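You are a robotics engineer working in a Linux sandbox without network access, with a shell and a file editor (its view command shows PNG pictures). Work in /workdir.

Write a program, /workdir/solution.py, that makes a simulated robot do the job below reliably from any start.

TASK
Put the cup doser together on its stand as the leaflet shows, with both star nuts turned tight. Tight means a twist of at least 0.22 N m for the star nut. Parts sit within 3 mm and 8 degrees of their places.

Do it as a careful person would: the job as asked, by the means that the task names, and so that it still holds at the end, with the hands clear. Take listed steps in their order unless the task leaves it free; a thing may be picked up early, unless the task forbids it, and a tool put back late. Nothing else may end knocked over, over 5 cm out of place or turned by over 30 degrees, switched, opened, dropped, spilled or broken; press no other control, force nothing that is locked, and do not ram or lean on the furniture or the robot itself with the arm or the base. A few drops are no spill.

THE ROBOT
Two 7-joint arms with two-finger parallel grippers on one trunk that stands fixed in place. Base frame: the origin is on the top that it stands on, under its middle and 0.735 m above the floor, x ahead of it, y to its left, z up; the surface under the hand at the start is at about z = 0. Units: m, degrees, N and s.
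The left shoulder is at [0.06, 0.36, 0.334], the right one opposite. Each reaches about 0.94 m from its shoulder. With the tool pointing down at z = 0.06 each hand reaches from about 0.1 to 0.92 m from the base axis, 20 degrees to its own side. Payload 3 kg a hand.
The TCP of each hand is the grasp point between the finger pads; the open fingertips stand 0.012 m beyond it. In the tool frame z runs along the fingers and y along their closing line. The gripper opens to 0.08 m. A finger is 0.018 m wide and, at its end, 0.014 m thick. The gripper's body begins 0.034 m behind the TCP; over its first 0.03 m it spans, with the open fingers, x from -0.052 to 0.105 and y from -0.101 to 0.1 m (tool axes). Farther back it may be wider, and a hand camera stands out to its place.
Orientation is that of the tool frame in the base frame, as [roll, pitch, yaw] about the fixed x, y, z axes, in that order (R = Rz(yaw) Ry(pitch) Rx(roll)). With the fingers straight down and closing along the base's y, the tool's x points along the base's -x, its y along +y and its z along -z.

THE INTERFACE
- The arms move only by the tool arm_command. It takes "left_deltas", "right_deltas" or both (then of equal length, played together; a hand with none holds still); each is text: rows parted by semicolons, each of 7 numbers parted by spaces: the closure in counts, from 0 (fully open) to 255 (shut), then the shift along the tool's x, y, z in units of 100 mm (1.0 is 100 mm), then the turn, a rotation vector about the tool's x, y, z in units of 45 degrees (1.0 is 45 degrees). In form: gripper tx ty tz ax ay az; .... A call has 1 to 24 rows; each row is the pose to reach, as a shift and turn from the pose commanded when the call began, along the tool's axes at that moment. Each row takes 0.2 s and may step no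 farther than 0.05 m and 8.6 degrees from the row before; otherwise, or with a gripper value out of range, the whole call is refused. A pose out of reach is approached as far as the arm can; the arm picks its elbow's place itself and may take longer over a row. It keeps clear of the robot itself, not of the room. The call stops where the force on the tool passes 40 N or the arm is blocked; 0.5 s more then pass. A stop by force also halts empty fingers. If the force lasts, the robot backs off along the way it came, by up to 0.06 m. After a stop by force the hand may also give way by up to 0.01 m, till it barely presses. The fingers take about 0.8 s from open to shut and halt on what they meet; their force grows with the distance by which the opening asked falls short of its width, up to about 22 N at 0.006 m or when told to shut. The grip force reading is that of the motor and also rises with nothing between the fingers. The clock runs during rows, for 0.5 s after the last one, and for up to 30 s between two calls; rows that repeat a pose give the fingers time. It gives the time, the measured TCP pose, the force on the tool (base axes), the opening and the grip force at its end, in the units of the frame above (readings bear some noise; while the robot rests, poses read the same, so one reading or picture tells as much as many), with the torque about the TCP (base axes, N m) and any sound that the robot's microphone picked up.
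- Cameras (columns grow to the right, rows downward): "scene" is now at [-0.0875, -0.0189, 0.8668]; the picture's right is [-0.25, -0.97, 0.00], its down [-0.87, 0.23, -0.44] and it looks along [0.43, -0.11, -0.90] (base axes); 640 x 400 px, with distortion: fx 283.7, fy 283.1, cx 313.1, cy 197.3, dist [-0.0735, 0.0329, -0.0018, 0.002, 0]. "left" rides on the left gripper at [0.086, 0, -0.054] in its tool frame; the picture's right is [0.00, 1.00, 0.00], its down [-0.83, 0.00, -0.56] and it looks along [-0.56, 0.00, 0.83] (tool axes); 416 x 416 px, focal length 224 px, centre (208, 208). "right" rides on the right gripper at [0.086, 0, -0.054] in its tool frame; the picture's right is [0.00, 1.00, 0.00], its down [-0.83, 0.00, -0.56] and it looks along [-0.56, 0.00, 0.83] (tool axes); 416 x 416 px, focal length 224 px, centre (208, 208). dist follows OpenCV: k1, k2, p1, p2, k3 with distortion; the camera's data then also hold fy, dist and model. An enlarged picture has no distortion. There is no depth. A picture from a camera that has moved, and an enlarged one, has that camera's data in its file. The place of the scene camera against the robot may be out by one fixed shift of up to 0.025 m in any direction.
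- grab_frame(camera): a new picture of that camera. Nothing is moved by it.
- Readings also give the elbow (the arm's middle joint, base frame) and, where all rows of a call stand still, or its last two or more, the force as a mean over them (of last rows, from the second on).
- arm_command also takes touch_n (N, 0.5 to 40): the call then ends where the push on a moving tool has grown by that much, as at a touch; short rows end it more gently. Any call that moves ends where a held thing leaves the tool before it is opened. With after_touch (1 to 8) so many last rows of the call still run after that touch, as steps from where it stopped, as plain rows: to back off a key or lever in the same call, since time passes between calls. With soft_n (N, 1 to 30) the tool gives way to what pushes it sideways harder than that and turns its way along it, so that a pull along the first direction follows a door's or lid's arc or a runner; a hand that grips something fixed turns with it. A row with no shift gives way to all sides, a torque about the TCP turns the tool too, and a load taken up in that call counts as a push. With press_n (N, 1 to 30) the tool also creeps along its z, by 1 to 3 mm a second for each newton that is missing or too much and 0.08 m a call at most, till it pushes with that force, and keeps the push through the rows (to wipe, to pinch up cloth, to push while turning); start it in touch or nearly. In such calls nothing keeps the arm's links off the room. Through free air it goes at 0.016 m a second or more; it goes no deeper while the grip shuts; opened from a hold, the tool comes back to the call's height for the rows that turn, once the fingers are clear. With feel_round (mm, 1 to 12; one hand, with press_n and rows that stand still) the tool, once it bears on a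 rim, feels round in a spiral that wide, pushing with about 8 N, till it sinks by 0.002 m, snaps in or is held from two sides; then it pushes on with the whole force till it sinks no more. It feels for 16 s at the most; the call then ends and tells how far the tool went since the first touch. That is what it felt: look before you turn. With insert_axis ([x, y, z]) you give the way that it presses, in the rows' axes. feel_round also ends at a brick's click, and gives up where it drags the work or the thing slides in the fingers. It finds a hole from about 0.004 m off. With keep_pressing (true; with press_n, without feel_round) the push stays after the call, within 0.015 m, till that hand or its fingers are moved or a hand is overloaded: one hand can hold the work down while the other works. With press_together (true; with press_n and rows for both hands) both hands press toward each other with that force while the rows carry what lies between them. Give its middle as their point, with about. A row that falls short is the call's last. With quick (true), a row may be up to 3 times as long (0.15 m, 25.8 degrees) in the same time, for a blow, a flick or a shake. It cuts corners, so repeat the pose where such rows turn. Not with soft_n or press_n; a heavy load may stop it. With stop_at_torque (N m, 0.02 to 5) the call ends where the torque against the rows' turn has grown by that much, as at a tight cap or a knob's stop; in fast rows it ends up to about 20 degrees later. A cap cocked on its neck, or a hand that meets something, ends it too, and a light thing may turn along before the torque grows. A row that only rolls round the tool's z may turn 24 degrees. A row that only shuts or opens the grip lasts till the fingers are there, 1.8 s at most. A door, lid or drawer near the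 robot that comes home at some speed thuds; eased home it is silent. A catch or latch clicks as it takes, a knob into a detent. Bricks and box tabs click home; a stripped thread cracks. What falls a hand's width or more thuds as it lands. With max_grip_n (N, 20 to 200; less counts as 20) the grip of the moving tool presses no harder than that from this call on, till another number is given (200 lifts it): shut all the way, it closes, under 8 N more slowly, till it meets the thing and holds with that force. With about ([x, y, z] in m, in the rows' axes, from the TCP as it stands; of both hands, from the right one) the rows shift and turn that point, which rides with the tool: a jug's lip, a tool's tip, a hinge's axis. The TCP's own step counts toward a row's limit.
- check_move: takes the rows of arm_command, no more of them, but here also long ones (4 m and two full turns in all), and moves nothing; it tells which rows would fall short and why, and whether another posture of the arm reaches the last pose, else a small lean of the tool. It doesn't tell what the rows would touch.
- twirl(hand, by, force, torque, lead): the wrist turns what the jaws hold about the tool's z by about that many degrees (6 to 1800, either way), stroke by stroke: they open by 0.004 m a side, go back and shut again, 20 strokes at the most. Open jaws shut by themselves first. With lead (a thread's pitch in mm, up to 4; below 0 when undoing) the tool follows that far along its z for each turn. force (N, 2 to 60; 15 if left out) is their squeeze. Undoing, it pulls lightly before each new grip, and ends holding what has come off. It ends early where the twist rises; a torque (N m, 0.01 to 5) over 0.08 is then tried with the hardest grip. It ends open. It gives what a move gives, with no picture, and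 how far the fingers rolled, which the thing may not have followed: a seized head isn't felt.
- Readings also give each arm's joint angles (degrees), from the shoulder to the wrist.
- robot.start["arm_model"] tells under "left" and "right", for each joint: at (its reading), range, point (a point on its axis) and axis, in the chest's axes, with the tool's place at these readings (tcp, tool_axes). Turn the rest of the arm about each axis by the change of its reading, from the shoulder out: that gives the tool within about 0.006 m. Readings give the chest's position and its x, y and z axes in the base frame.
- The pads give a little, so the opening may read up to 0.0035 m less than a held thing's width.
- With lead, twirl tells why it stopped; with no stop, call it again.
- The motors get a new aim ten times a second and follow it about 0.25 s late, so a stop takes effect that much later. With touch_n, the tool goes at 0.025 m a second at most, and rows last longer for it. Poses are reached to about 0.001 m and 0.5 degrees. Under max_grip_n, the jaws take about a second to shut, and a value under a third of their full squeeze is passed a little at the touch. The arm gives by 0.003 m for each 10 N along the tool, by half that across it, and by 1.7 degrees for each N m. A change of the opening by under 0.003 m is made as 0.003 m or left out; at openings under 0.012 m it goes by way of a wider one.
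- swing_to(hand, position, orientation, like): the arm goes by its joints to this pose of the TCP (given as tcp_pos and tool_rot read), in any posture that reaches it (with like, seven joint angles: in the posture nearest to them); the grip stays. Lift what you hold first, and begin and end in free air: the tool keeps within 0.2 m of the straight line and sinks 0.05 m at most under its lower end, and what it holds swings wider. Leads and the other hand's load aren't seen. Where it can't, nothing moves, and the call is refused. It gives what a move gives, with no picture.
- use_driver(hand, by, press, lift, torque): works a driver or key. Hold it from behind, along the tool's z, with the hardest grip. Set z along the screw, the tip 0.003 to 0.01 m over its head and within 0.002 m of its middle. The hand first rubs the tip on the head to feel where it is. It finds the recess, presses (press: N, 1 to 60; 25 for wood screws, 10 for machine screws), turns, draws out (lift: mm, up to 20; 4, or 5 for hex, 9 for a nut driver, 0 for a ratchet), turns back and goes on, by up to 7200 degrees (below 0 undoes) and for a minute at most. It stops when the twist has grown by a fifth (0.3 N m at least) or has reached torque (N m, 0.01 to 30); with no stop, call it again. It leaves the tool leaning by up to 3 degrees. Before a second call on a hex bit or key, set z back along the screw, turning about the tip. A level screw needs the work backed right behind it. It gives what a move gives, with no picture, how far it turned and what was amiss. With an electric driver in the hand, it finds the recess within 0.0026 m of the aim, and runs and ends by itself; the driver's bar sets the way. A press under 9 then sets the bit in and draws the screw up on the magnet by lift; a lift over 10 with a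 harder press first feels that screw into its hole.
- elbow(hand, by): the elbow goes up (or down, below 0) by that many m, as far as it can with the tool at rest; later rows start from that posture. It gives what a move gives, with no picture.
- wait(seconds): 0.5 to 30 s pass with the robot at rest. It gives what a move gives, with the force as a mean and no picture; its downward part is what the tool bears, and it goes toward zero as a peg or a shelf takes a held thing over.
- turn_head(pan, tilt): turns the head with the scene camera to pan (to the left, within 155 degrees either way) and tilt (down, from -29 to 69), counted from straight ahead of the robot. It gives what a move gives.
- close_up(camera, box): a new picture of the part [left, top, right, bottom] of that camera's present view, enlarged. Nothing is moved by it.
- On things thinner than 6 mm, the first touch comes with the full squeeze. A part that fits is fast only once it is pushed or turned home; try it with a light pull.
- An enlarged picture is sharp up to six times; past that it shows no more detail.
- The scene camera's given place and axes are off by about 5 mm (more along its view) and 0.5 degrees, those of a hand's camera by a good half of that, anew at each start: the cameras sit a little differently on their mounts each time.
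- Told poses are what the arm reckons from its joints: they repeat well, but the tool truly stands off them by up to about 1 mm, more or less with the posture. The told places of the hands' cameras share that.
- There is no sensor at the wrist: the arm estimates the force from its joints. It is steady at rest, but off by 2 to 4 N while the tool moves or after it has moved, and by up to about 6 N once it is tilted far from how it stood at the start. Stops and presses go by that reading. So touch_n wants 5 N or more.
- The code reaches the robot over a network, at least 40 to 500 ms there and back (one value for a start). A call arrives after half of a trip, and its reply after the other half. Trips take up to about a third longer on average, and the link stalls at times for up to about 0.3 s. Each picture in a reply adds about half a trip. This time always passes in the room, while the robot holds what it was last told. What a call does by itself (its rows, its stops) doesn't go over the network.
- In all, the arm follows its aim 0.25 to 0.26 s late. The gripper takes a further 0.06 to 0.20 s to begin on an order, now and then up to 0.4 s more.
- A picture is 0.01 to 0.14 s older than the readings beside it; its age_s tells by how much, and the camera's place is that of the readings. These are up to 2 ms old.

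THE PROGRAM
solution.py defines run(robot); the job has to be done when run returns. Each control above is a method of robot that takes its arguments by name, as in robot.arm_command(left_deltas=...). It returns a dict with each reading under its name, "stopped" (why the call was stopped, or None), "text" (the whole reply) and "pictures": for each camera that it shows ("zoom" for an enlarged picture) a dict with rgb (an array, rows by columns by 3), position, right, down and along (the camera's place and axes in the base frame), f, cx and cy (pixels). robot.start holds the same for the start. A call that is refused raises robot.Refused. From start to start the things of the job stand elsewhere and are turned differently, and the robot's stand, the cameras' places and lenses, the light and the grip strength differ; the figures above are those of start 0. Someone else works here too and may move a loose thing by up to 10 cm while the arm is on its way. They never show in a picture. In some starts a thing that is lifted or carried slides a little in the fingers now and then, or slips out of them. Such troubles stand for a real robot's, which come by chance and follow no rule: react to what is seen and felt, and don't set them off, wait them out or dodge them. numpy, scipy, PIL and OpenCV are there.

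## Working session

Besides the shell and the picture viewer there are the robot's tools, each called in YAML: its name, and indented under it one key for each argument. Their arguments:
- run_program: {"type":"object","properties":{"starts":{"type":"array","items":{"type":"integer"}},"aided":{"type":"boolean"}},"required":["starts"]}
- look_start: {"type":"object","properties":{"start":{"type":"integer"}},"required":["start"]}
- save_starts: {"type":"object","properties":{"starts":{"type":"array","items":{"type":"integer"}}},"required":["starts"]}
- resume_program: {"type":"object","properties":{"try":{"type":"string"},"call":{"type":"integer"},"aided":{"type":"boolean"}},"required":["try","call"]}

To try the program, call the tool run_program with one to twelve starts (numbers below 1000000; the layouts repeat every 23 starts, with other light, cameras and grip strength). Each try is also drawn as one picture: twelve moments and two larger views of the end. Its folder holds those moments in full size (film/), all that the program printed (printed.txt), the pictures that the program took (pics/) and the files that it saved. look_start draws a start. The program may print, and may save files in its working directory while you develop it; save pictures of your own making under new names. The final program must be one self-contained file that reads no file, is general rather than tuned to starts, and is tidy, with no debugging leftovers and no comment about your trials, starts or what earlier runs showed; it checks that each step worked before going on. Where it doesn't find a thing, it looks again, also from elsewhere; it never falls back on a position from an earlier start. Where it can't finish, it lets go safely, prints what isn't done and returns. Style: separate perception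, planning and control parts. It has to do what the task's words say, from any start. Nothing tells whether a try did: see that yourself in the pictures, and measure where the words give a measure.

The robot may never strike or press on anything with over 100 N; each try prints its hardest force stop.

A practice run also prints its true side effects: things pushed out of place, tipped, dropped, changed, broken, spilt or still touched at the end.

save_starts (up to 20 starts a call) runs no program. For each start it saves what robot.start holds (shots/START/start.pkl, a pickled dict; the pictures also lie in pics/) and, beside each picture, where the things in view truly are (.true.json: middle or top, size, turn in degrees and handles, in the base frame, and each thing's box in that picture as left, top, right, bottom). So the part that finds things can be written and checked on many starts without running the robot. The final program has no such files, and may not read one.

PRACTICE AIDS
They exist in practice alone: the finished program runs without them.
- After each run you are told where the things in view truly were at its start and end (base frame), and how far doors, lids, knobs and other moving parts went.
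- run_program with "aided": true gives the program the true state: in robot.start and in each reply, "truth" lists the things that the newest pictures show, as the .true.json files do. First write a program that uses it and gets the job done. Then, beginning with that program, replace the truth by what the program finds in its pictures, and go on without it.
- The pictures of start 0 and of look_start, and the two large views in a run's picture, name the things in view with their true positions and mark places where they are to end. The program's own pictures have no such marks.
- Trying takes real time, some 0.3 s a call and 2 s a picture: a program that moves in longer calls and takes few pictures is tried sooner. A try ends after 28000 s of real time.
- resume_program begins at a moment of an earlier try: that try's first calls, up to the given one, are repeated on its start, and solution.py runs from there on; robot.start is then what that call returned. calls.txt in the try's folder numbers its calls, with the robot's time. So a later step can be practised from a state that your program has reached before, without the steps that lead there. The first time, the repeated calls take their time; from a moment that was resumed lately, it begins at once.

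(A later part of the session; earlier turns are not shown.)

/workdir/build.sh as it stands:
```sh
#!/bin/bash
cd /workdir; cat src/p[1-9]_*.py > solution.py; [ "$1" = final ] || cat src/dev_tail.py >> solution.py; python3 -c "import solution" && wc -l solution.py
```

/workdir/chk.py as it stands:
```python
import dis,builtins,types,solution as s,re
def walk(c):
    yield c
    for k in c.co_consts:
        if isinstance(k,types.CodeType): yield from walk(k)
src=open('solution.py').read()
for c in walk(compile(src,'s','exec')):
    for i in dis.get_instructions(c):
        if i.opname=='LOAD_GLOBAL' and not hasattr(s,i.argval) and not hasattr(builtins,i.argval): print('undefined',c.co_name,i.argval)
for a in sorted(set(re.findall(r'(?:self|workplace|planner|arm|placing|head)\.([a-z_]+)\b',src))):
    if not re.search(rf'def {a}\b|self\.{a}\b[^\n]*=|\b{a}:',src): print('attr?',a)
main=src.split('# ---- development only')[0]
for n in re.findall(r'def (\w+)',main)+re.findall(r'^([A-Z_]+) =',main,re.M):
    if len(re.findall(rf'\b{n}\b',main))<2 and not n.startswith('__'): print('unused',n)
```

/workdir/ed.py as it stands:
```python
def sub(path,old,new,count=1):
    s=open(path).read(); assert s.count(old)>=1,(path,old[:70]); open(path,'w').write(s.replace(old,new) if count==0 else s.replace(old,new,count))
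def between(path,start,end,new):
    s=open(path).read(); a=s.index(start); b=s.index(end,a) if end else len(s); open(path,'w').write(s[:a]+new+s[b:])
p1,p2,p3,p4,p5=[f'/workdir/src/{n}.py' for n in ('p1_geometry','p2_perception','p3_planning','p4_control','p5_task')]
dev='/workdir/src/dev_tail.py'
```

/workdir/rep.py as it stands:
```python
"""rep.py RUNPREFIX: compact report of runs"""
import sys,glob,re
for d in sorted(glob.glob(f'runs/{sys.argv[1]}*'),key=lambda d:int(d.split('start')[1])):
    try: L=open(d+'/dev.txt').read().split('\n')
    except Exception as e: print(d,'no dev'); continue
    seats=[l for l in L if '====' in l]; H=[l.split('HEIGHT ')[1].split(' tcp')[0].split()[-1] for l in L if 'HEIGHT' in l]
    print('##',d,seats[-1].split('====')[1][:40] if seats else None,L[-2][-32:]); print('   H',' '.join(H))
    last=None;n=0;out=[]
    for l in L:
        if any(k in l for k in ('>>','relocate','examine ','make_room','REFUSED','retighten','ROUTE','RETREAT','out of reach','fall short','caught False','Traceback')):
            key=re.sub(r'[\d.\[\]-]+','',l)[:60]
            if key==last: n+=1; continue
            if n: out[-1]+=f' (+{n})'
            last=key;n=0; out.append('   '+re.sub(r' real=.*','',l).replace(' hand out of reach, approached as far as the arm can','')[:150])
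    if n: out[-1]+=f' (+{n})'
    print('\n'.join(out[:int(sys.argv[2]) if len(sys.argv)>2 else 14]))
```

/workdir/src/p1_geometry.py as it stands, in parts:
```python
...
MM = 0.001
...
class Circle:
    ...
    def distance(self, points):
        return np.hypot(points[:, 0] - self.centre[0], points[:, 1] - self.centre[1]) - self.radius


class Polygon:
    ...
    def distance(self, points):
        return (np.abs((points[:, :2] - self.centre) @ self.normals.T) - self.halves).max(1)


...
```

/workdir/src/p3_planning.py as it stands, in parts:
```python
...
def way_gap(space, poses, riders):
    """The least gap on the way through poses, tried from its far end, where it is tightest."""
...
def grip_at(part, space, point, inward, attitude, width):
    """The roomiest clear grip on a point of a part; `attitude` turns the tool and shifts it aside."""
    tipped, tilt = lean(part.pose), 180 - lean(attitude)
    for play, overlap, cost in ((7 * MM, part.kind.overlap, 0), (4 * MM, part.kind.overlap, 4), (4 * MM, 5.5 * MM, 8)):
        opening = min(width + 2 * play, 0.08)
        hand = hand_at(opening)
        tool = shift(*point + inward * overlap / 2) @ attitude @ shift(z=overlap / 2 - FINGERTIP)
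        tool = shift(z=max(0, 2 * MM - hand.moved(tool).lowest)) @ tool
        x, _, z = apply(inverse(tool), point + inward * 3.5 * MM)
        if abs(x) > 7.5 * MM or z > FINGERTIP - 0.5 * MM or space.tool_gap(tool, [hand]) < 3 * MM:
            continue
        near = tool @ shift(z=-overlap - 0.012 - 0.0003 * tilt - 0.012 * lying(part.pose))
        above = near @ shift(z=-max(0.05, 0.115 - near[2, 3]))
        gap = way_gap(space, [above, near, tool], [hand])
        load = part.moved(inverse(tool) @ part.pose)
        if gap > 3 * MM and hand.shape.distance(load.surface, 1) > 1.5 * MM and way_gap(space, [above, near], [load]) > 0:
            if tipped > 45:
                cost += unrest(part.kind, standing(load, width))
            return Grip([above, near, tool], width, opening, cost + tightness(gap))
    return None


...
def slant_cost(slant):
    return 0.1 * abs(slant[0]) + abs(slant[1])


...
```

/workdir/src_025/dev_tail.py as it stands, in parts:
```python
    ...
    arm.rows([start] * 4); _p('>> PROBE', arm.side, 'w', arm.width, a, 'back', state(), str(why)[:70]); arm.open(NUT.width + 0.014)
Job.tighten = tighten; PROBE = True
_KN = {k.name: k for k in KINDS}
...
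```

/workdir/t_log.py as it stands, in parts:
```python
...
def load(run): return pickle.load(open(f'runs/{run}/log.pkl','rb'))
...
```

```bash
cd /workdir && nproc && (for r in 025_start12 025_start13 025_start14 025_start16 025_start17 024_start3 024_start4 024_start5 024_start6 024_start9 024_start10; do echo $r; done | timeout 560 xargs -P 4 -I{} sh -c 'OMP_NUM_THREADS=1 OPENBLAS_NUM_THREADS=1 python3 t_all.py {} > v/{}.txt 2>&1'); cat v/02[45]_start*.txt | cut -c1-170 | head -70
```

```text
2
024_start10 21 [ 0.39 -0.19]
   reloc scraper [ 0.534 -0.256] right 14 tilt 0 q35 [-2.  1.] -> [ 0.526 -0.003] 3s
   reloc cup liner [ 0.203 -0.327] left 9 tilt 24 q35 [29.  2.] -> [ 0.36 -0.03] 13s
   reloc cup liner [ 0.19  -0.531] right 10 tilt 24 q35 [-3. -2.] -> [ 0.36 -0.42] 3s
   reloc cup liner [ 0.185 -0.445] right 9 tilt 52 q35 [ 1. -2.] -> [ 0.36 -0.42] 3s
   reloc cup liner [ 0.108 -0.498] right 10 tilt 52 q35 [-3.  0.] -> [ 0.36 -0.42] 4s
   r4/27 l5/66 l3/42 l3/11 l3/6 l3/6 l5/5 l6/5 l6/13 l3/25 r6/7 r3/20 r3/19 r4/19 r7/19 r7/21 r7/23 r17/8 l5/7 l4/4 101s
024_start3 20 [0.34 0.06]
   reloc star nut [0.177 0.262] right 10 tilt 24 q35 [39. -1.] -> [0.21 0.22] 8s
   reloc thrust ring [0.021 0.219] right 14 tilt 24 q35 [  2. -68.] -> [ 0.15 -0.17] 10s
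   reloc dosing cup [0.331 0.411] left 7 tilt 10 q35 [ 0. -0.] -> [0.33 0.25] 3s
   reloc dosing cup [0.237 0.498] left 10 tilt 30 q35 [-8.  0.] -> [0.33 0.25] 17s
   reloc dose spacer [ 0.003 -0.121] left 14 tilt 17 q35 [35. -3.] -> [ 0.18 -0.02] 18s
   r3/25 l5/66 r4/41 r3/11 l4/7 l4/5 l8/6 r4/4 r4/12 l3/25 l3/5 l3/18 r4/19 r3/19 r4/19 r7/19 r11/20 l6/13 r4/5 r3/4 214s
024_start4 21 [0.391 0.01 ]
   reloc thrust ring [0.22  0.106] right 6 tilt 10 q35 [  1. -14.] -> [0.21 0.17] 6s
   reloc scraper [0.508 0.085] right 13 tilt 0 q35 [-0.  0.] -> [0.453 0.154] 2s
   reloc dosing cup [0.11 0.03] right 8 tilt 24 q35 [2. 4.] -> [0.15 0.08] 3s
   reloc dosing cup [0.302 0.433] right 7 tilt 17 q35 [13.  0.] -> [0.36 0.2 ] 7s
   reloc cup liner [ 0.217 -0.282] left 5 tilt 10 q35 [17. -0.] -> [ 0.3  -0.22] 3s
   reloc cup liner [ 0.278 -0.326] left 5 tilt 10 q35 [1. 9.] -> [ 0.33 -0.22] 4s
   reloc cup liner [ 0.217 -0.507] right 10 tilt 32 q35 [ -9. -10.] -> [ 0.36 -0.22] 15s
   r3/25 r3/66 r3/42 r3/11 r3/5 r3/4 l4/6 l4/5 r2/12 r8/25 r3/6 r5/19 l4/19 l3/18 l2/18 l3/19 r5/19 l5/11 l3/6 l11/4 197s
024_start5 21 [0.391 0.111]
   reloc scraper [0.535 0.197] left 22 tilt 0 q35 [ 2. -1.] -> [ 0.327 -0.104] 5s
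   reloc scraper [0.517 0.257] left 9 tilt 0 q35 [-1.  0.] -> [0.526 0.298] 2s
   reloc thrust ring [0.272 0.397] right 7 tilt 17 q35 [19.  1.] -> [0.54  0.151] 10s
   reloc dosing cup [0.285 0.469] left 8 tilt 17 q35 [ 3. -1.] -> [0.36  0.301] 4s
   reloc dosing cup [0.201 0.537] left 10 tilt 24 q35 [-1. -1.] -> [0.36  0.301] 11s
   reloc dosing cup [0.189 0.461] left 10 tilt 52 q35 [-4.  2.] -> [0.36  0.301] 11s
   l3/25 r3/65 r3/42 r3/10 l4/6 l3/5 r4/4 r4/4 r4/12 l5/25 l3/6 l3/18 l3/20 l3/19 r4/19 r3/19 r3/19 r6/10 r3/5 r3/4 190s
024_start6 20 [0.39 0.01]
   reloc scraper [0.521 0.099] left 11 tilt 0 q35 [-0.  0.] -> [0.537 0.185] 2s
   reloc thrust ring [0.216 0.484] left 10 tilt 32 q35 [-1. -7.] -> [0.21 0.17] 6s
   reloc dosing cup [0.227 0.28 ] right 7 tilt 10 q35 [2. 8.] -> [0.33 0.2 ] 4s
   reloc dosing cup [0.205 0.381] right 8 tilt 30 q35 [21.  8.] -> [0.33 0.2 ] 4s
   reloc liner disc [ 0.238 -0.431] left 9 tilt 24 q35 [22.  5.] -> [ 0.18 -0.07] 8s
   l4/25 r4/66 r3/41 l4/12 l3/6 l3/5 l4/6 r2/4 r2/12 r9/25 l3/6 l3/18 l3/19 l3/19 r4/19 r6/19 r6/20 r3/11 r3/6 r3/4 133s
024_start9 21 [ 0.391 -0.191]
   reloc dose spacer [ 0.251 -0.226] left 14 tilt 0 q35 [ 1. -1.] -> [ 0.15  -0.211] 7s
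   r4/27 l5/65 l3/41 l3/11 l3/5 l3/6 l3/5 r4/6 r5/16 l5/25 r5/7 r3/20 r3/19 r3/19 r4/19 r4/21 r10/23 r5/14 r3/7 r12/7 74s
025_start12 20 [0.39 0.21]
   reloc star nut [0.205 0.353] left 11 tilt 52 q35 [-1.  7.] -> [ 0.27 -0.02] 8s
   reloc dosing cup [0.276 0.495] left 8 tilt 17 q35 [-3. -1.] -> [0.36 0.4 ] 3s
   reloc dose spacer [ 0.086 -0.017] left 20 tilt 52 q35 [-1. 46.] -> [ 0.18 -0.02] 10s
   reloc scraper [0.667 0.451] left 13 tilt 0 q35 [-1.  1.] -> [0.483 0.354] 3s
   l3/25 l7/67 l3/43 l3/12 l3/5 l3/5 r4/4 l10/9 l8/14 l3/26 l3/7 l3/19 l3/19 l3/20 l4/21 r4/19 r3/19 l3/11 l3/6 r5/4 151s
025_start13 20 [ 0.391 -0.09 ]
   reloc scraper [ 0.529 -0.14 ] left 19 tilt 24 q35 [ -0. -24.] -> [ 0.178 -0.11 ] 6s
   reloc star nut [ 0.176 -0.256] left 9 tilt 17 q35 [29.  0.] -> [ 0.21 -0.23] 2s
   reloc dosing cup [0.226 0.426] right 10 tilt 30 q35 [19. 13.] -> [0.39 0.1 ] 6s
   reloc cup liner [ 0.269 -0.305] left 5 tilt 10 q35 [2. 7.] -> [ 0.3  -0.32] 3s
   l3/25 r4/66 r3/41 r3/11 r3/5 r3/4 l4/5 l4/5 r2/12 r3/25 r9/7 r3/19 r3/19 r3/19 r4/19 l5/19 l3/19 l3/11 l3/6 l5/5 133s
025_start14 20 [ 0.391 -0.19 ]
   reloc scraper [ 0.541 -0.135] right 36 tilt 0 q35 [-1.  1.] -> [ 0.346 -0.002] 3s
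   reloc cup liner [ 0.23  -0.361] left 7 tilt 17 q35 [22.  0.] -> [ 0.21 -0.18] 14s
   reloc cup liner [ 0.22  -0.431] left 9 tilt 30 q35 [21. 11.] -> [ 0.36 -0.42] 7s
   reloc cup liner [ 0.11  -0.571] right 10 tilt 24 q35 [1. 2.] -> [ 0.36 -0.42] 7s
   reloc star nut [ 0.206 -0.286] left 6 tilt 10 q35 [17. -0.] -> [ 0.21 -0.24] 7s
   reloc star nut [ 0.226 -0.523] right 9 tilt 24 q35 [ 5. -2.] -> [ 0.36 -0.42] 5s
   r3/27 r3/67 r3/42 r3/12 r3/5 r3/4 r4/5 l4/4 r6/16 r6/26 r3/7 r3/20 r3/19 r9/18 l3/18 r9/21 r7/23 r4/13 l2/7 r7/7 164s
025_start16 20 [ 0.391 -0.04 ]
   reloc dose spacer [ 0.238 -0.29 ] left 8 tilt 10 q35 [-33.  43.] -> [ 0.27 -0.27] 3s
   reloc cup liner [ 0.281 -0.369] left 6 tilt 10 q35 [11.  1.] -> [ 0.33 -0.27] 5s
   r4/25 r3/66 r3/42 r3/11 r3/5 r3/4 r4/4 l4/6 l3/12 l2/25 l5/6 l3/18 r4/19 r4/19 r4/19 r11/19 l3/19 l5/11 l3/6 l3/4 125s
025_start17 20 [0.39 0.01]
   reloc scraper [0.501 0.145] left 9 tilt 0 q35 [ 1. -0.] -> [0.477 0.186] 4s
   reloc dosing cup [0.284 0.504] left 9 tilt 10 q35 [-2. -8.] -> [0.3 0.2] 3s
   reloc dosing cup [0.197 0.318] right 10 tilt 24 q35 [30.  4.] -> [0.3 0.2] 4s
   reloc cup liner [ 0.195 -0.387] right 9 tilt 61 q35 [-1. -0.] -> [ 0.36 -0.22] 8s
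```

```bash
cd /workdir && cat > e1.py <<'EOF'
from ed import *
sub(p3, """    return 0.1 * abs(slant[0]) + abs(slant[1])
""", """    tilt, aside = np.abs(slant)
    return 0.1 * tilt + 0.6 * max(0, tilt - 42) + aside
""")
sub(p3, """        if gap > 3 * MM and hand.shape.distance(load.surface, 1) > 1.5 * MM and way_gap(space, [above, near], [load]) > 0:
""", """        if (gap > 3 * MM and hand.shape.distance(load.surface, 1) > 1.5 * MM
                and way_gap(space, [above, near], [load]) > 0):
""")
sub(dev, "PROBE = True", "PROBE = False")
EOF
python3 e1.py && ./build.sh && python3 chk.py;  awk 'length>120{print FILENAME":"FNR": "$0}' src/p*.py; OMP_NUM_THREADS=1 timeout 500 python3 t_all.py 025_start12 | cut -c1-150 & OMP_NUM_THREADS=1 timeout 500 python3 t_all.py 024_start10 | cut -c1-150; wait
```

```text
2471 solution.py
025_start12 20 [0.39 0.21]
   reloc star nut [0.205 0.353] right 15 tilt 24 q35 [31.  3.] -> [ 0.27 -0.02] 7s
   reloc dosing cup [0.276 0.495] left 8 tilt 17 q35 [-3. -1.] -> [0.36 0.4 ] 1s
   reloc dose spacer [ 0.086 -0.017] left 26 tilt 52 q35 [-1. 46.] -> [ 0.18 -0.02] 5s
   reloc scraper [0.667 0.451] left 13 tilt 0 q35 [-1.  1.] -> [0.483 0.354] 1s
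   r3/25 l8/67 l3/43 l3/12 l3/5 l3/5 r4/4 l10/9 l8/14 l3/26 l3/7 l3/19 l3/19 l3/20 l4/21 r4/19 r3/19 l3/11 l3/6 r5/4 74s
024_start10 21 [ 0.39 -0.19]
   reloc scraper [ 0.534 -0.256] right 14 tilt 0 q35 [-2.  1.] -> [ 0.526 -0.003] 1s
   reloc cup liner [ 0.203 -0.327] left 9 tilt 24 q35 [29.  2.] -> [ 0.36 -0.03] 7s
   reloc cup liner [ 0.19  -0.531] right 10 tilt 24 q35 [-3. -2.] -> [ 0.36 -0.42] 3s
   reloc cup liner [ 0.108 -0.498] right 16 tilt 52 q35 [-3.  0.] -> [ 0.36 -0.42] 6s
   reloc cup liner [ 0.185 -0.445] right 16 tilt 42 q35 [-12.  16.] -> [ 0.36 -0.42] 5s
   r4/27 l5/66 l3/42 l3/11 l3/6 l3/6 l5/5 l6/5 l6/13 l3/25 r6/7 r3/20 r3/19 r4/19 r7/19 r7/21 r7/23 r17/8 l5/7 l4/4 94s
```

```bash
cd /workdir && grep "grip .*spacer" runs/025_start12/dev.txt | cut -c1-150; grep -h "^\[[0-9]*\] grip" runs/02[45]_start*/dev.txt | grep -o "tilt [0-9]*" | sort | uniq -c | tr '\n' ' '
```

```text
[437] grip left dose spacer [0.085, -0.017] cost 34.0 tilt 30 q [  31.2    8.4   37.3  149.9   36.1   40.5 -142.3] t=911.4 real=892 cpu=80
[457] grip left dose spacer [0.15, -0.003] cost 27.6 tilt 0 q [ 39.9  -2.4  37.1 161.4   3.8  20.5 -76.4] t=950.2 real=932 cpu=83
    261 tilt 0      13 tilt 10       9 tilt 17      19 tilt 24       6 tilt 30       1 tilt 32       4 tilt 42 
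```

run_program:
  starts: [38,18,19,20,21,22]

```text
start 38: the program ran to its end; ended at 2121 s after 1009 calls; force stops 0; side effects: none; picture: runs/027_start38/film.png
truly, at the start (base frame, m): thrust ring middle [0.172, 0.108, 0.005], turned -14.0 degrees; cup disc middle [0.385, 0.256, 0.013], turned -63.0 degrees; dose spacer middle [0.083, -0.219, 0.007], turned -109.0 degrees; liner disc middle [0.409, -0.251, 0.013], turned -94.0 degrees; dosing cup middle [0.419, 0.408, 0.019], turned 154.0 degrees; cup liner middle [0.263, 0.092, 0.02], turned 73.0 degrees; dosing cup middle [0.223, 0.338, 0.019], turned -81.0 degrees; dosing cup middle [0.535, 0.382, 0.019], turned -1.0 degrees; dosing cup middle [0.599, 0.279, 0.019], turned -43.0 degrees; cup liner middle [0.533, -0.438, 0.02], turned 105.0 degrees; dosing cup middle [0.106, -0.001, 0.019], turned 39.0 degrees; cup liner middle [0.192, -0.363, 0.02], turned 100.0 degrees; cup liner middle [0.243, -0.296, 0.02], turned -162.0 degrees; post sleeve middle [0.591, -0.299, 0.036], turned -68.0 degrees; leaf scraper middle [0.534, 0.115, 0.01], turned -91.0 degrees; star nut middle [0.072, 0.168, 0.011], turned 106.0 degrees
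truly, at the end (base frame, m): cup disc middle [0.39, 0.01, 0.039], turned -90.0 degrees; liner disc middle [0.39, 0.01, 0.079], turned -91.0 degrees; dosing cup middle [0.391, 0.064, 0.037], turned -55.0 degrees; cup liner middle [0.39, -0.045, 0.062], turned 43.0 degrees; dosing cup middle [0.343, 0.038, 0.037], turned -77.0 degrees; cup liner middle [0.391, 0.065, 0.062], turned -87.0 degrees; dosing cup middle [0.438, -0.018, 0.037], turned 44.0 degrees; cup liner middle [0.344, 0.039, 0.062], turned 10.0 degrees; dosing cup middle [0.438, 0.037, 0.037], turned 73.0 degrees; cup liner middle [0.438, -0.018, 0.062], turned -166.0 degrees; dosing cup middle [0.39, -0.045, 0.037], turned 73.0 degrees; cup liner middle [0.343, -0.017, 0.062], turned 38.0 degrees; dosing cup middle [0.343, -0.017, 0.037], turned -130.0 degrees; cup liner middle [0.438, 0.036, 0.062], turned 36.0 degrees; post sleeve middle [0.391, -0.102, 0.048], turned -40.0 degrees; leaf scraper middle [0.39, -0.071, 0.093], turned -91.0 degrees
[380] >> Trying again: there is no clear way for the left arm.
[1004] >> The cup doser is assembled. 2 [1009] END real 2067 cpu 261

start 18: the program ran to its end; ended at 1706 s after 857 calls; force stops 0; side effects: none; picture: runs/027_start18/film.png
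truly, at the start (base frame, m): thrust ring middle [0.162, 0.209, 0.005], turned 65.0 degrees; cup disc middle [0.402, 0.279, 0.013], turned -87.0 degrees; dose spacer middle [0.22, -0.014, 0.007], turned 91.0 degrees; liner disc middle [0.585, -0.312, 0.013], turned 67.0 degrees; dosing cup middle [0.124, -0.056, 0.019], turned 11.0 degrees; cup liner middle [0.222, -0.239, 0.02], turned 92.0 degrees; dosing cup middle [0.11, 0.061, 0.019], turned 116.0 degrees; cup liner middle [0.335, -0.284, 0.02], turned -30.0 degrees; dosing cup middle [0.307, 0.495, 0.019], turned -140.0 degrees; cup liner middle [0.258, -0.387, 0.02], turned 50.0 degrees; dosing cup middle [0.637, 0.426, 0.019], turned 5.0 degrees; cup liner middle [0.425, -0.358, 0.02], turned -110.0 degrees; dosing cup middle [0.27, 0.164, 0.019], turned -6.0 degrees; cup liner middle [0.077, -0.166, 0.02], turned -42.0 degrees; dosing cup middle [0.566, 0.278, 0.019], turned 97.0 degrees; cup liner middle [0.352, -0.483, 0.02], turned -137.0 degrees
truly, at the end (base frame, m): cup disc middle [0.39, 0.01, 0.039], turned -90.0 degrees; liner disc middle [0.39, 0.01, 0.079], turned 89.0 degrees; cup liner middle [0.438, 0.037, 0.062], turned 110.0 degrees; dosing cup middle [0.438, -0.018, 0.037], turned -63.0 degrees; cup liner middle [0.438, -0.018, 0.062], turned -92.0 degrees; dosing cup middle [0.342, -0.018, 0.037], turned -35.0 degrees; cup liner middle [0.342, -0.017, 0.062], turned 48.0 degrees; dosing cup middle [0.437, 0.037, 0.037], turned 110.0 degrees; cup liner middle [0.389, -0.045, 0.062], turned -65.0 degrees; dosing cup middle [0.39, -0.045, 0.037], turned -65.0 degrees; cup liner middle [0.392, 0.065, 0.062], turned -14.0 degrees; dosing cup middle [0.343, 0.038, 0.037], turned -173.0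 degrees; cup liner middle [0.343, 0.039, 0.062], turned 7.0 degrees; post sleeve middle [0.389, -0.102, 0.048], turned -172.0 degrees; leaf scraper middle [0.391, -0.071, 0.093], turned -92.0 degrees; star nut middle [0.39, -0.102, 0.114], turned -11.0 degrees
[695] >> Trying again: the left arm was stopped on its way.
[709] >> Trying again: the cup liner has to be gripped anew.
[779] >> Trying again: the star nut is no longer where it was.
[845] >> The cup doser is assembled. 10 [852] END real 1644 cpu 162

start 19: the program ran to its end; ended at 1789 s after 847 calls; force stops 0; side effects: none; picture: runs/027_start19/film.png
truly, at the start (base frame, m): thrust ring middle [0.101, -0.01, 0.005], turned 16.0 degrees; cup disc middle [0.438, 0.044, 0.013], turned -97.0 degrees; dose spacer middle [0.455, -0.697, 0.007], turned 57.0 degrees; liner disc middle [0.349, -0.543, 0.013], turned -1.0 degrees; dosing cup middle [0.272, 0.109, 0.019], turned -146.0 degrees; cup liner middle [0.196, -0.314, 0.02], turned 159.0 degrees; dosing cup middle [0.189, 0.128, 0.019], turned -67.0 degrees; cup liner middle [0.503, -0.322, 0.02], turned -142.0 degrees; dosing cup middle [0.467, 0.289, 0.019], turned -116.0 degrees; dosing cup middle [0.638, 0.133, 0.019], turned 124.0 degrees; cup liner middle [0.536, -0.571, 0.02], turned 80.0 degrees; dosing cup middle [0.306, 0.222, 0.019], turned -131.0 degrees; cup liner middle [0.642, -0.51, 0.02], turned 133.0 degrees; dosing cup middle [0.474, 0.21, 0.019], turned -109.0 degrees; cup liner middle [0.498, -0.465, 0.02], turned -50.0 degrees; post sleeve middle [0.234, -0.395, 0.036], turned -16.0 degrees
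truly, at the end (base frame, m): cup disc middle [0.39, -0.19, 0.039], turned -150.0 degrees; liner disc middle [0.39, -0.19, 0.079], turned 91.0 degrees; dosing cup middle [0.39, -0.245, 0.037], turned 157.0 degrees; cup liner middle [0.343, -0.163, 0.062], turned 15.0 degrees; cup liner middle [0.438, -0.217, 0.062], turned 98.0 degrees; dosing cup middle [0.343, -0.218, 0.037], turned -175.0 degrees; cup liner middle [0.344, -0.218, 0.062], turned -46.0 degrees; dosing cup middle [0.437, -0.162, 0.037], turned 123.0 degrees; cup liner middle [0.39, -0.135, 0.062], turned 157.0 degrees; dosing cup middle [0.343, -0.162, 0.037], turned -58.0 degrees; cup liner middle [0.437, -0.162, 0.062], turned 161.0 degrees; dosing cup middle [0.439, -0.217, 0.037], turned 145.0 degrees; cup liner middle [0.391, -0.244, 0.062], turned -23.0 degrees; post sleeve middle [0.391, -0.302, 0.048], turned -74.0 degrees; leaf scraper middle [0.39, -0.271, 0.093], turned -91.0 degrees; star nut middle [0.39, -0.19, 0.103], turned -53.0 degrees
[261] >> Trying again: the dosing cup is no longer where it was.
[838] >> The cup doser is assembled. 2 [847] END real 1737 cpu 187

start 20: the program ran to its end; ended at 1633 s after 804 calls; force stops 1, the hardest at 40 N; side effects: none; picture: runs/027_start20/film.png
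truly, at the start (base frame, m): thrust ring middle [0.261, 0.04, 0.005], turned -80.0 degrees; cup disc middle [0.424, 0.133, 0.013], turned -70.0 degrees; dose spacer middle [0.243, -0.059, 0.007], turned 18.0 degrees; liner disc middle [0.406, -0.434, 0.013], turned -89.0 degrees; dosing cup middle [0.331, 0.349, 0.019], turned 143.0 degrees; cup liner middle [0.584, -0.423, 0.02], turned -106.0 degrees; dosing cup middle [0.284, 0.24, 0.019], turned 90.0 degrees; cup liner middle [0.24, -0.256, 0.02], turned -28.0 degrees; dosing cup middle [0.083, 0.074, 0.019], turned 77.0 degrees; cup liner middle [0.414, -0.55, 0.02], turned 164.0 degrees; dosing cup middle [0.279, 0.172, 0.019], turned 43.0 degrees; dosing cup middle [0.56, 0.339, 0.019], turned -161.0 degrees; cup liner middle [0.658, -0.453, 0.02], turned -21.0 degrees; dosing cup middle [0.123, 0.191, 0.019], turned 28.0 degrees; cup liner middle [0.293, -0.596, 0.02], turned 113.0 degrees; post sleeve middle [0.534, -0.133, 0.036], turned -88.0 degrees
truly, at the end (base frame, m): cup disc middle [0.39, -0.14, 0.039], turned -90.0 degrees; liner disc middle [0.39, -0.14, 0.079], turned 30.0 degrees; cup liner middle [0.39, -0.194, 0.062], turned -60.0 degrees; cup liner middle [0.343, -0.113, 0.062], turned -74.0 degrees; dosing cup middle [0.343, -0.167, 0.037], turned -63.0 degrees; cup liner middle [0.438, -0.113, 0.062], turned -139.0 degrees; cup liner middle [0.343, -0.168, 0.062], turned -51.0 degrees; dosing cup middle [0.343, -0.113, 0.037], turned 67.0 degrees; cup liner middle [0.438, -0.168, 0.062], turned -54.0 degrees; cup liner middle [0.391, -0.085, 0.062], turned -160.0 degrees; post sleeve middle [0.39, -0.251, 0.048], turned -44.0 degrees; leaf scraper middle [0.39, -0.221, 0.093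], turned -91.0 degrees; star nut middle [0.39, -0.252, 0.114], turned -115.0 degrees; star nut middle [0.39, -0.14, 0.103], turned 36.0 degrees
[74] >> Trying again: the star nut is no longer where it was.
[796] >> The cup doser is assembled. 2 [804] END real 1628 cpu 174

start 21: the program ran to its end; ended at 1948 s after 862 calls; force stops 0; side effects: none; picture: runs/027_start21/film.png
truly, at the start (base frame, m): thrust ring middle [0.626, 0.268, 0.005], turned -97.0 degrees; cup disc middle [0.419, 0.249, 0.013], turned -59.0 degrees; dose spacer middle [0.119, -0.231, 0.007], turned -20.0 degrees; liner disc middle [0.45, -0.276, 0.013], turned -96.0 degrees; dosing cup middle [0.233, 0.434, 0.019], turned 49.0 degrees; cup liner middle [0.196, -0.229, 0.02], turned -94.0 degrees; dosing cup middle [0.144, 0.163, 0.019], turned -24.0 degrees; cup liner middle [0.317, -0.345, 0.02], turned -116.0 degrees; dosing cup middle [0.394, 0.422, 0.019], turned -103.0 degrees; cup liner middle [0.17, -0.162, 0.02], turned -88.0 degrees; dosing cup middle [0.224, 0.204, 0.019], turned -100.0 degrees; cup liner middle [0.199, -0.288, 0.02], turned 80.0 degrees; dosing cup middle [0.458, 0.415, 0.019], turned -156.0 degrees; cup liner middle [0.381, -0.416, 0.02], turned -162.0 degrees; dosing cup middle [0.324, 0.457, 0.019], turned 74.0 degrees; cup liner middle [0.608, -0.284, 0.02], turned -34.0 degrees
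truly, at the end (base frame, m): thrust ring middle [0.391, 0.01, 0.021], turned -88.0 degrees; cup disc middle [0.39, 0.01, 0.039], turned -90.0 degrees; liner disc middle [0.39, 0.01, 0.079], turned -91.0 degrees; dosing cup middle [0.343, -0.017, 0.037], turned 94.0 degrees; cup liner middle [0.438, -0.018, 0.062], turned -165.0 degrees; cup liner middle [0.439, 0.037, 0.062], turned 41.0 degrees; dosing cup middle [0.438, -0.018, 0.037], turned -74.0 degrees; cup liner middle [0.39, -0.045, 0.062], turned -57.0 degrees; cup liner middle [0.343, -0.017, 0.062], turned 137.0 degrees; dosing cup middle [0.391, -0.045, 0.037], turned -8.0 degrees; cup liner middle [0.343, 0.038, 0.062], turned -86.0 degrees; dosing cup middle [0.343, 0.037, 0.037], turned -129.0 degrees; cup liner middle [0.391, 0.066, 0.062], turned 25.0 degrees; post sleeve middle [0.39, -0.103, 0.048], turned 175.0 degrees; leaf scraper middle [0.39, -0.071, 0.093], turned -90.0 degrees; star nut middle [0.39, 0.01, 0.103], turned -158.0 degrees
[127] >> Trying again: the thrust ring is no longer where it was.
[855] >> The cup doser is assembled. 2 [862] END real 1825 cpu 182

start 22: the program ran to its end; ended at 1126 s after 464 calls; force stops 0; side effects: none; picture: runs/027_start22/film.png
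truly, at the start (base frame, m): thrust ring middle [0.243, 0.135, 0.005], turned 50.0 degrees; cup disc middle [0.442, 0.157, 0.013], turned -76.0 degrees; dose spacer middle [0.361, -0.523, 0.007], turned -63.0 degrees; liner disc middle [0.395, -0.378, 0.013], turned 0.0 degrees; dosing cup middle [0.134, 0.09, 0.019], turned 128.0 degrees; cup liner middle [0.21, -0.238, 0.02], turned 102.0 degrees; dosing cup middle [0.284, 0.207, 0.019], turned 120.0 degrees; cup liner middle [0.212, -0.36, 0.02], turned -91.0 degrees; dosing cup middle [0.289, 0.371, 0.019], turned -117.0 degrees; cup liner middle [0.66, -0.389, 0.02], turned -90.0 degrees; dosing cup middle [0.247, -0.051, 0.019], turned -78.0 degrees; cup liner middle [0.3, -0.613, 0.02], turned 73.0 degrees; dosing cup middle [0.512, 0.298, 0.019], turned -89.0 degrees; cup liner middle [0.491, -0.587, 0.02], turned -56.0 degrees; dosing cup middle [0.366, 0.437, 0.019], turned -11.0 degrees; post sleeve middle [0.493, -0.512, 0.036], turned -47.0 degrees
truly, at the end (base frame, m): thrust ring middle [0.39, -0.09, 0.021], turned 54.0 degrees; cup disc middle [0.467, 0.054, 0.02], turned -83.0 degrees; dose spacer middle [0.361, -0.523, 0.007], turned -63.0 degrees; liner disc middle [0.395, -0.378, 0.013], turned 0.0 degrees; dosing cup middle [0.134, 0.09, 0.019], turned 128.0 degrees; cup liner middle [0.21, -0.238, 0.02], turned 102.0 degrees; dosing cup middle [0.284, 0.207, 0.019], turned 120.0 degrees; cup liner middle [0.212, -0.36, 0.02], turned -91.0 degrees; dosing cup middle [0.289, 0.371, 0.019], turned -117.0 degrees; cup liner middle [0.66, -0.389, 0.02], turned -90.0 degrees; dosing cup middle [0.247, -0.051, 0.019], turned -78.0 degrees; dosing cup middle [0.512, 0.298, 0.019], turned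 -89.0 degrees; cup liner middle [0.491, -0.587, 0.02], turned -56.0 degrees; dosing cup middle [0.366, 0.437, 0.019], turned -11.0 degrees; post sleeve middle [0.39, -0.203, 0.048], turned -2.0 degrees; leaf scraper middle [0.66, 0.255, 0.01], turned -65.0 degrees
[155] >> Trying again: the cup disc is no longer where it was.
[166] >> Trying again: the cup disc slipped out of the fingers.
[316] >> Trying again: no cup disc was found.
[456] >> Not finished: no cup disc was found. Still to be fitted: cup disc, dosing cup, dosing cup, dosing cup, dosing cup, dosing cup, dosing cup, dose spacer, liner disc, cup liner, cup liner, cup liner, cup liner, cup liner, cup liner, scraper, star nut, star nut. 5 [464] END real 1080 cpu 357
```

```bash
cd /workdir && python3 rep.py 027 22 | cut -c1-200; awk -F'[][]' '$2>=150 && $2<=215' runs/027_start22/dev.txt | cut -c1-230 | head -30
```

```text
## runs/027_start18  19 star nut t=1488.2 real=1494 cpu=157 [852] END real 1644 cpu 162
   H 1.7 2.1 -0.1 -1.9 -0.9 -0.4 -2.4 -1.3 -1.7 -1.1 0.9 -1.0 -0.6 -0.9 -0.3 -0.4 -0.2 1.4 0.4 1.9
   [71] relocate scraper [0.528, 0.124] t=159.2
   [365]   extra {'left hand would fall short': "row 2, 3 (row 2: the arm would meet the robot's body; short by 0.016 m and 0.0 degrees; another posture 
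   [365] REFUSED swing_to was refused: it found no way there; nothing moved {'hand': 'left', 'position': array([0.308, 0.496, 0.115]), 'like': array([  2
   [366]   extra {'left hand would fall short': "row 2, 3 (row 2: the arm would meet the robot's body; short by 0.016 m and 0.0 degrees; another posture 
   [366] >> Trying again: the left hand cannot go in that way.
   [369]   extra {'left hand would fall short': "row 2, 3 (row 2: the arm would meet the robot's body; short by 0.016 m and 0.0 degrees; another posture 
   [369] REFUSED swing_to was refused: it found no way there; nothing moved {'hand': 'left', 'position': array([0.307, 0.496, 0.116]), 'like': array([  2
   [370]   extra {'left hand would fall short': "row 2, 3 (row 2: the arm would meet the robot's body; short by 0.016 m and 0.0 degrees; another posture 
   [370] >> Trying again: the left hand cannot go in that way.
   [373]   extra {'left hand would fall short': "row 2, 3 (row 2: the arm would meet the robot's body; short by 0.016 m and 0.0 degrees; another posture 
   [373] REFUSED swing_to was refused: it found no way there; nothing moved {'hand': 'left', 'position': array([0.308, 0.496, 0.115]), 'like': array([  2
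   [374]   extra {'left hand would fall short': "row 2, 3 (row 2: the arm would meet the robot's body; short by 0.016 m and 0.0 degrees; another posture 
   [374] >> Trying again: the left hand cannot go in that way.
   [377]   extra {'left hand would fall short': "row 2, 3 (row 2: the arm would meet the robot's body; short by 0.016 m and 0.0 degrees; another posture 
   [377] REFUSED swing_to was refused: it found no way there; nothing moved {'hand': 'left', 'position': array([0.307, 0.496, 0.115]), 'like': array([  2
   [378]   extra {'left hand would fall short': "row 2, 3 (row 2: the arm would meet the robot's body; short by 0.016 m and 0.0 degrees; another posture 
   [378] >> Trying again: the left hand cannot go in that way.
   [381]   extra {'left hand would fall short': "row 2, 3 (row 2: the arm would meet the robot's body; short by 0.021 m and 0.0 degrees; another posture 
   [381] REFUSED swing_to was refused: it found no way there; nothing moved {'hand': 'left', 'position': array([0.308, 0.496, 0.115]), 'like': array([  2
   [382]   extra {'left hand would fall short': "row 2, 3 (row 2: the arm would meet the robot's body; short by 0.021 m and 0.0 degrees; another posture 
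   [382] >> Trying again: the left hand cannot go in that way.
   [668] relocate cup liner [0.258, -0.388] t=1111.2
## runs/027_start19  19 star nut t=1561.4 real=1581 cpu=182 [847] END real 1737 cpu 187
   H 0.3 0.6 -0.2 -2.1 -0.7 -1.9 -0.3 -0.8 -1.7 0.8 0.5 1.2 0.7 -0.4 -0.7 -1.7 0.6 0.8 0.7 1.6
   [87] relocate cup liner [0.197, -0.315] t=192.2
   [115] relocate post sleeve [0.234, -0.396] t=237.7
   [185] relocate thrust ring [0.1, -0.01] t=356.0
   [261] >> Trying again: the dosing cup is no longer where it was.
   [661] relocate cup liner [0.108, -0.482] t=1160.8
   [838] >> The cup doser is assembled.
## runs/027_start20  19 star nut t=1375.2 real=1444 cpu=165 [804] END real 1628 cpu 174
   H 3.1 3.1 -1.3 -0.1 -1.9 -1.0 -2.0 -1.2 -1.7 -1.2 0.3 0.4 1.6 0.2 0.1 -0.7 -1.3 0.3 0.9 0.2 0.8
   [64] relocate star nut [0.532, -0.226] t=139.8
   [74] >> Trying again: the star nut is no longer where it was.
   [74] relocate scraper [0.389, -0.023] t=153.4
   [308] relocate dosing cup [0.082, 0.074] t=533.6
   [599] relocate cup liner [0.121, -0.474] t=985.9
   [743] relocate star nut [0.104, -0.024] t=1375.2
   [796] >> The cup doser is assembled.
## runs/027_start21  19 star nut t=1730.4 real=1676 cpu=176 [862] END real 1825 cpu 182
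   H 2.8 3.6 -0.2 -0.3 -1.8 -1.5 -0.7 -2.0 -1.0 -2.6 -0.4 0.5 -0.4 -0.1 0.2 0.6 -1.0 -2.3 1.7 0.4 1.8
   [35] relocate scraper [0.528, 0.009] t=67.9
   [127] >> Trying again: the thrust ring is no longer where it was.
   [297] relocate dosing cup [0.324, 0.458] t=607.0 (+1)
   [423] relocate dose spacer [0.117, -0.231] t=847.5
   [703] relocate cup liner [0.198, -0.286] t=1357.4
   [855] >> The cup doser is assembled.
## runs/027_start22  2 cup disc t=743.9 real=758 cpu=237 [464] END real 1080 cpu 357
   H -0.8 0.1
   [123] >> Trying again: the cup disc slipped out of the fingers.
   [138] examine cup disc [0.442, 0.158] t=288.7
   [155] >> Trying again: the cup disc is no longer where it was.
   [166] >> Trying again: the cup disc slipped out of the fingers.
   [316] >> Trying again: no cup disc was found.
   [456] >> Not finished: no cup disc was found. Still to be fitted: cup disc, dosing cup, dosing cup, dosing cup, dosing cup, dosing cup, dosing cup, do
## runs/027_start38  19 star nut t=1877.0 real=1889 cpu=256 [1009] END real 2067 cpu 261
   H 0.9 -0.5 -0.3 -1.9 -1.3 -1.7 -2.8 -1.9 -2.9 -0.8 0.3 0.0 -1.2 0.9 -0.8 -1.3 -1.1 1.6 0.2 1.1
   [83] relocate scraper [0.536, 0.115] t=179.2
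   [102] relocate dosing cup [0.106, -0.001] t=217.6 (+2)
   [380]   ROUTE exhausted 5.3 [-86.   5.  -4.  95.   0.  80.  -0.] [-19.  25.  -1. 142.   0.  82.  -0.] [0.03, 0.03] (+1)
   [380] >> Trying again: there is no clear way for the left arm.
   [380] relocate dosing cup [0.167, 0.401] t=725.7
   [424] relocate dose spacer [0.081, -0.216] t=831.2
   [586] relocate cup liner [0.243, -0.296] t=1086.6 (+3)
   [1004] >> The cup doser is assembled.
[150]   locate p37 sight cup disc sup 0.82 shown 1.00 col 0.81 d [-0.06  0.49  0.28] r [-0.17  0.01 -0.02]
[150] grip left cup disc [0.442, 0.159] cost 41.4 tilt 0 q [ -1.2   6.6  27.8 150.4  -7.2  24.  -43.9] t=323.6 real=364 cpu=83
[152]   locate p38 sight cup disc sup 0.07 shown 0.89 col 0.65 d [ 3.49 -2.61  0.36] r [-0.06 -0.07 -0.04]
[154]   locate p39 sight cup disc sup 0.11 shown 1.00 col 0.53 d [ 5.45  1.99 -0.03] r [-0.05 -0.01 -2.73]
[155]   locate p40 sight cup disc sup 0.12 shown 1.00 col 0.51 d [ 6.43 -0.73  0.2 ] r [-0.02 -0.05  1.48]
[155]   discover [39] 1 ['cup disc [0.487, 0.194]'] missing [] cpu 6
[155] >> Trying again: the cup disc is no longer where it was.
[155] fit_part ==== 2 cup disc t=332.0 real=378 cpu=89
[157]   swung True left 1 [ -3.3   9.7  23.2 145.8  -8.8  25.2 -35.5] dq [-21.   1.  20.   0.  -8.  -0.   6.] elbow off 0.021 err 0.0004 0.27
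[159]   locate p41 sight cup disc sup 0.82 shown 1.00 col 0.81 d [0.29 0.03 0.48] r [-0.16 -0.02  0.03]
[159]   locate p41 sight dosing cup sup 0.43 shown 1.00 col 0.68 d [-0.81  0.5   0.13] r [ -0.     0.1  -17.48]
[159] grip left cup disc [0.487, 0.195] cost 42.2 tilt 0 q [ -3.3   9.7  23.2 145.8  -8.8  25.2 -35.5] t=342.9 real=387 cpu=91
[161]   locate p42 sight cup disc sup 0.81 shown 0.90 col 0.80 d [-0.37 -0.35  0.65] r [0.03 0.01 0.04]
[164] line_up left nudge -0.3 w 0.0415 held [-0.2619 -0.     27.1993] t=355.8 real=395 cpu=91
[166]   call arm_command left {} stopped: stopped in row 7 (left hand): the held thing left the tool [0.4671, 0.053, 0.1694] F [0.6, 0.7, 2.1] T [0.04, 0.02, -0.09] w 0.0316 {'t': 359.0, 'heard': 'thud'}
[166]   swung None left 2 [  4.5   9.9  32.1 134.6  -8.6  37.9 -25.2] dq [-52.  -5.  35.   9.  -9.  -3.  -4.] elbow off 0.083 err 0.1623 6.50
[166] >> Trying again: the cup disc slipped out of the fingers.
[166] fit_part ==== 2 cup disc t=359.0 real=399 cpu=92
[166] take_stock  t=359.0 real=399 cpu=92
[170]   swung True left 2 [-57.4   6.  -34.6  95.    3.6  80.   -2.6] dq [ 33.   1. -35.   0.   4.   0.  -3.] elbow off 0.015 err 0.0005 0.14
[179]   fit p45 still_there liner disc sup 0.86 shown 1.00 col 0.88 d [ 0.54 -0.48  0.27] r [-0.15 -0.12 -0.05]
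[179]   fit p46 still_there cup liner sup 0.83 shown 1.00 col 0.96 d [-0.78 -1.6  -0.01] r [-0.02 -0.04 -7.52]
[179]   fit p45 still_there cup liner sup 0.76 shown 1.00 col 0.93 d [-0.17  0.11 -0.01] r [ 0.03 -0.06 11.18]
[179]   fit p49 still_there cup liner sup 0.78 shown 1.00 col 0.96 d [-0.    0.05 -0.01] r [-0.02 -0.06  8.44]
[179]   fit p46 still_there dose spacer sup 0.74 shown 1.00 col 0.71 d [-0.12  0.12 -0.01] r [-0.04 -0.02 -3.02]
[179]   fit p49 still_there cup liner sup 0.74 shown 1.00 col 0.96 d [ 0.01  0.01 -0.01] r [-0.02 -0.03  5.18]
[179]   fit p44 still_there scraper sup 0.73 shown 1.00 col 0.82 d [-0.1  -0.06  0.  ] r [-0.02 -0.02 -0.01]
[179]   fit p49 still_there star nut sup 0.71 shown 1.00 col 0.99 d [ 0.03 -0.06  0.02] r [ 0.01 -0.    0.06]
[179]   fit p49 still_there dosing cup sup 0.68 shown 1.00 col 0.55 d [-0.4   0.41  0.  ] r [ -0.03   0.07 -15.82]
[179]   fit p48 still_there dosing cup sup 0.65 shown 1.00 col 0.54 d [ 0.85  0.72 -0.  ] r [-0.06  0.   18.9 ]
```

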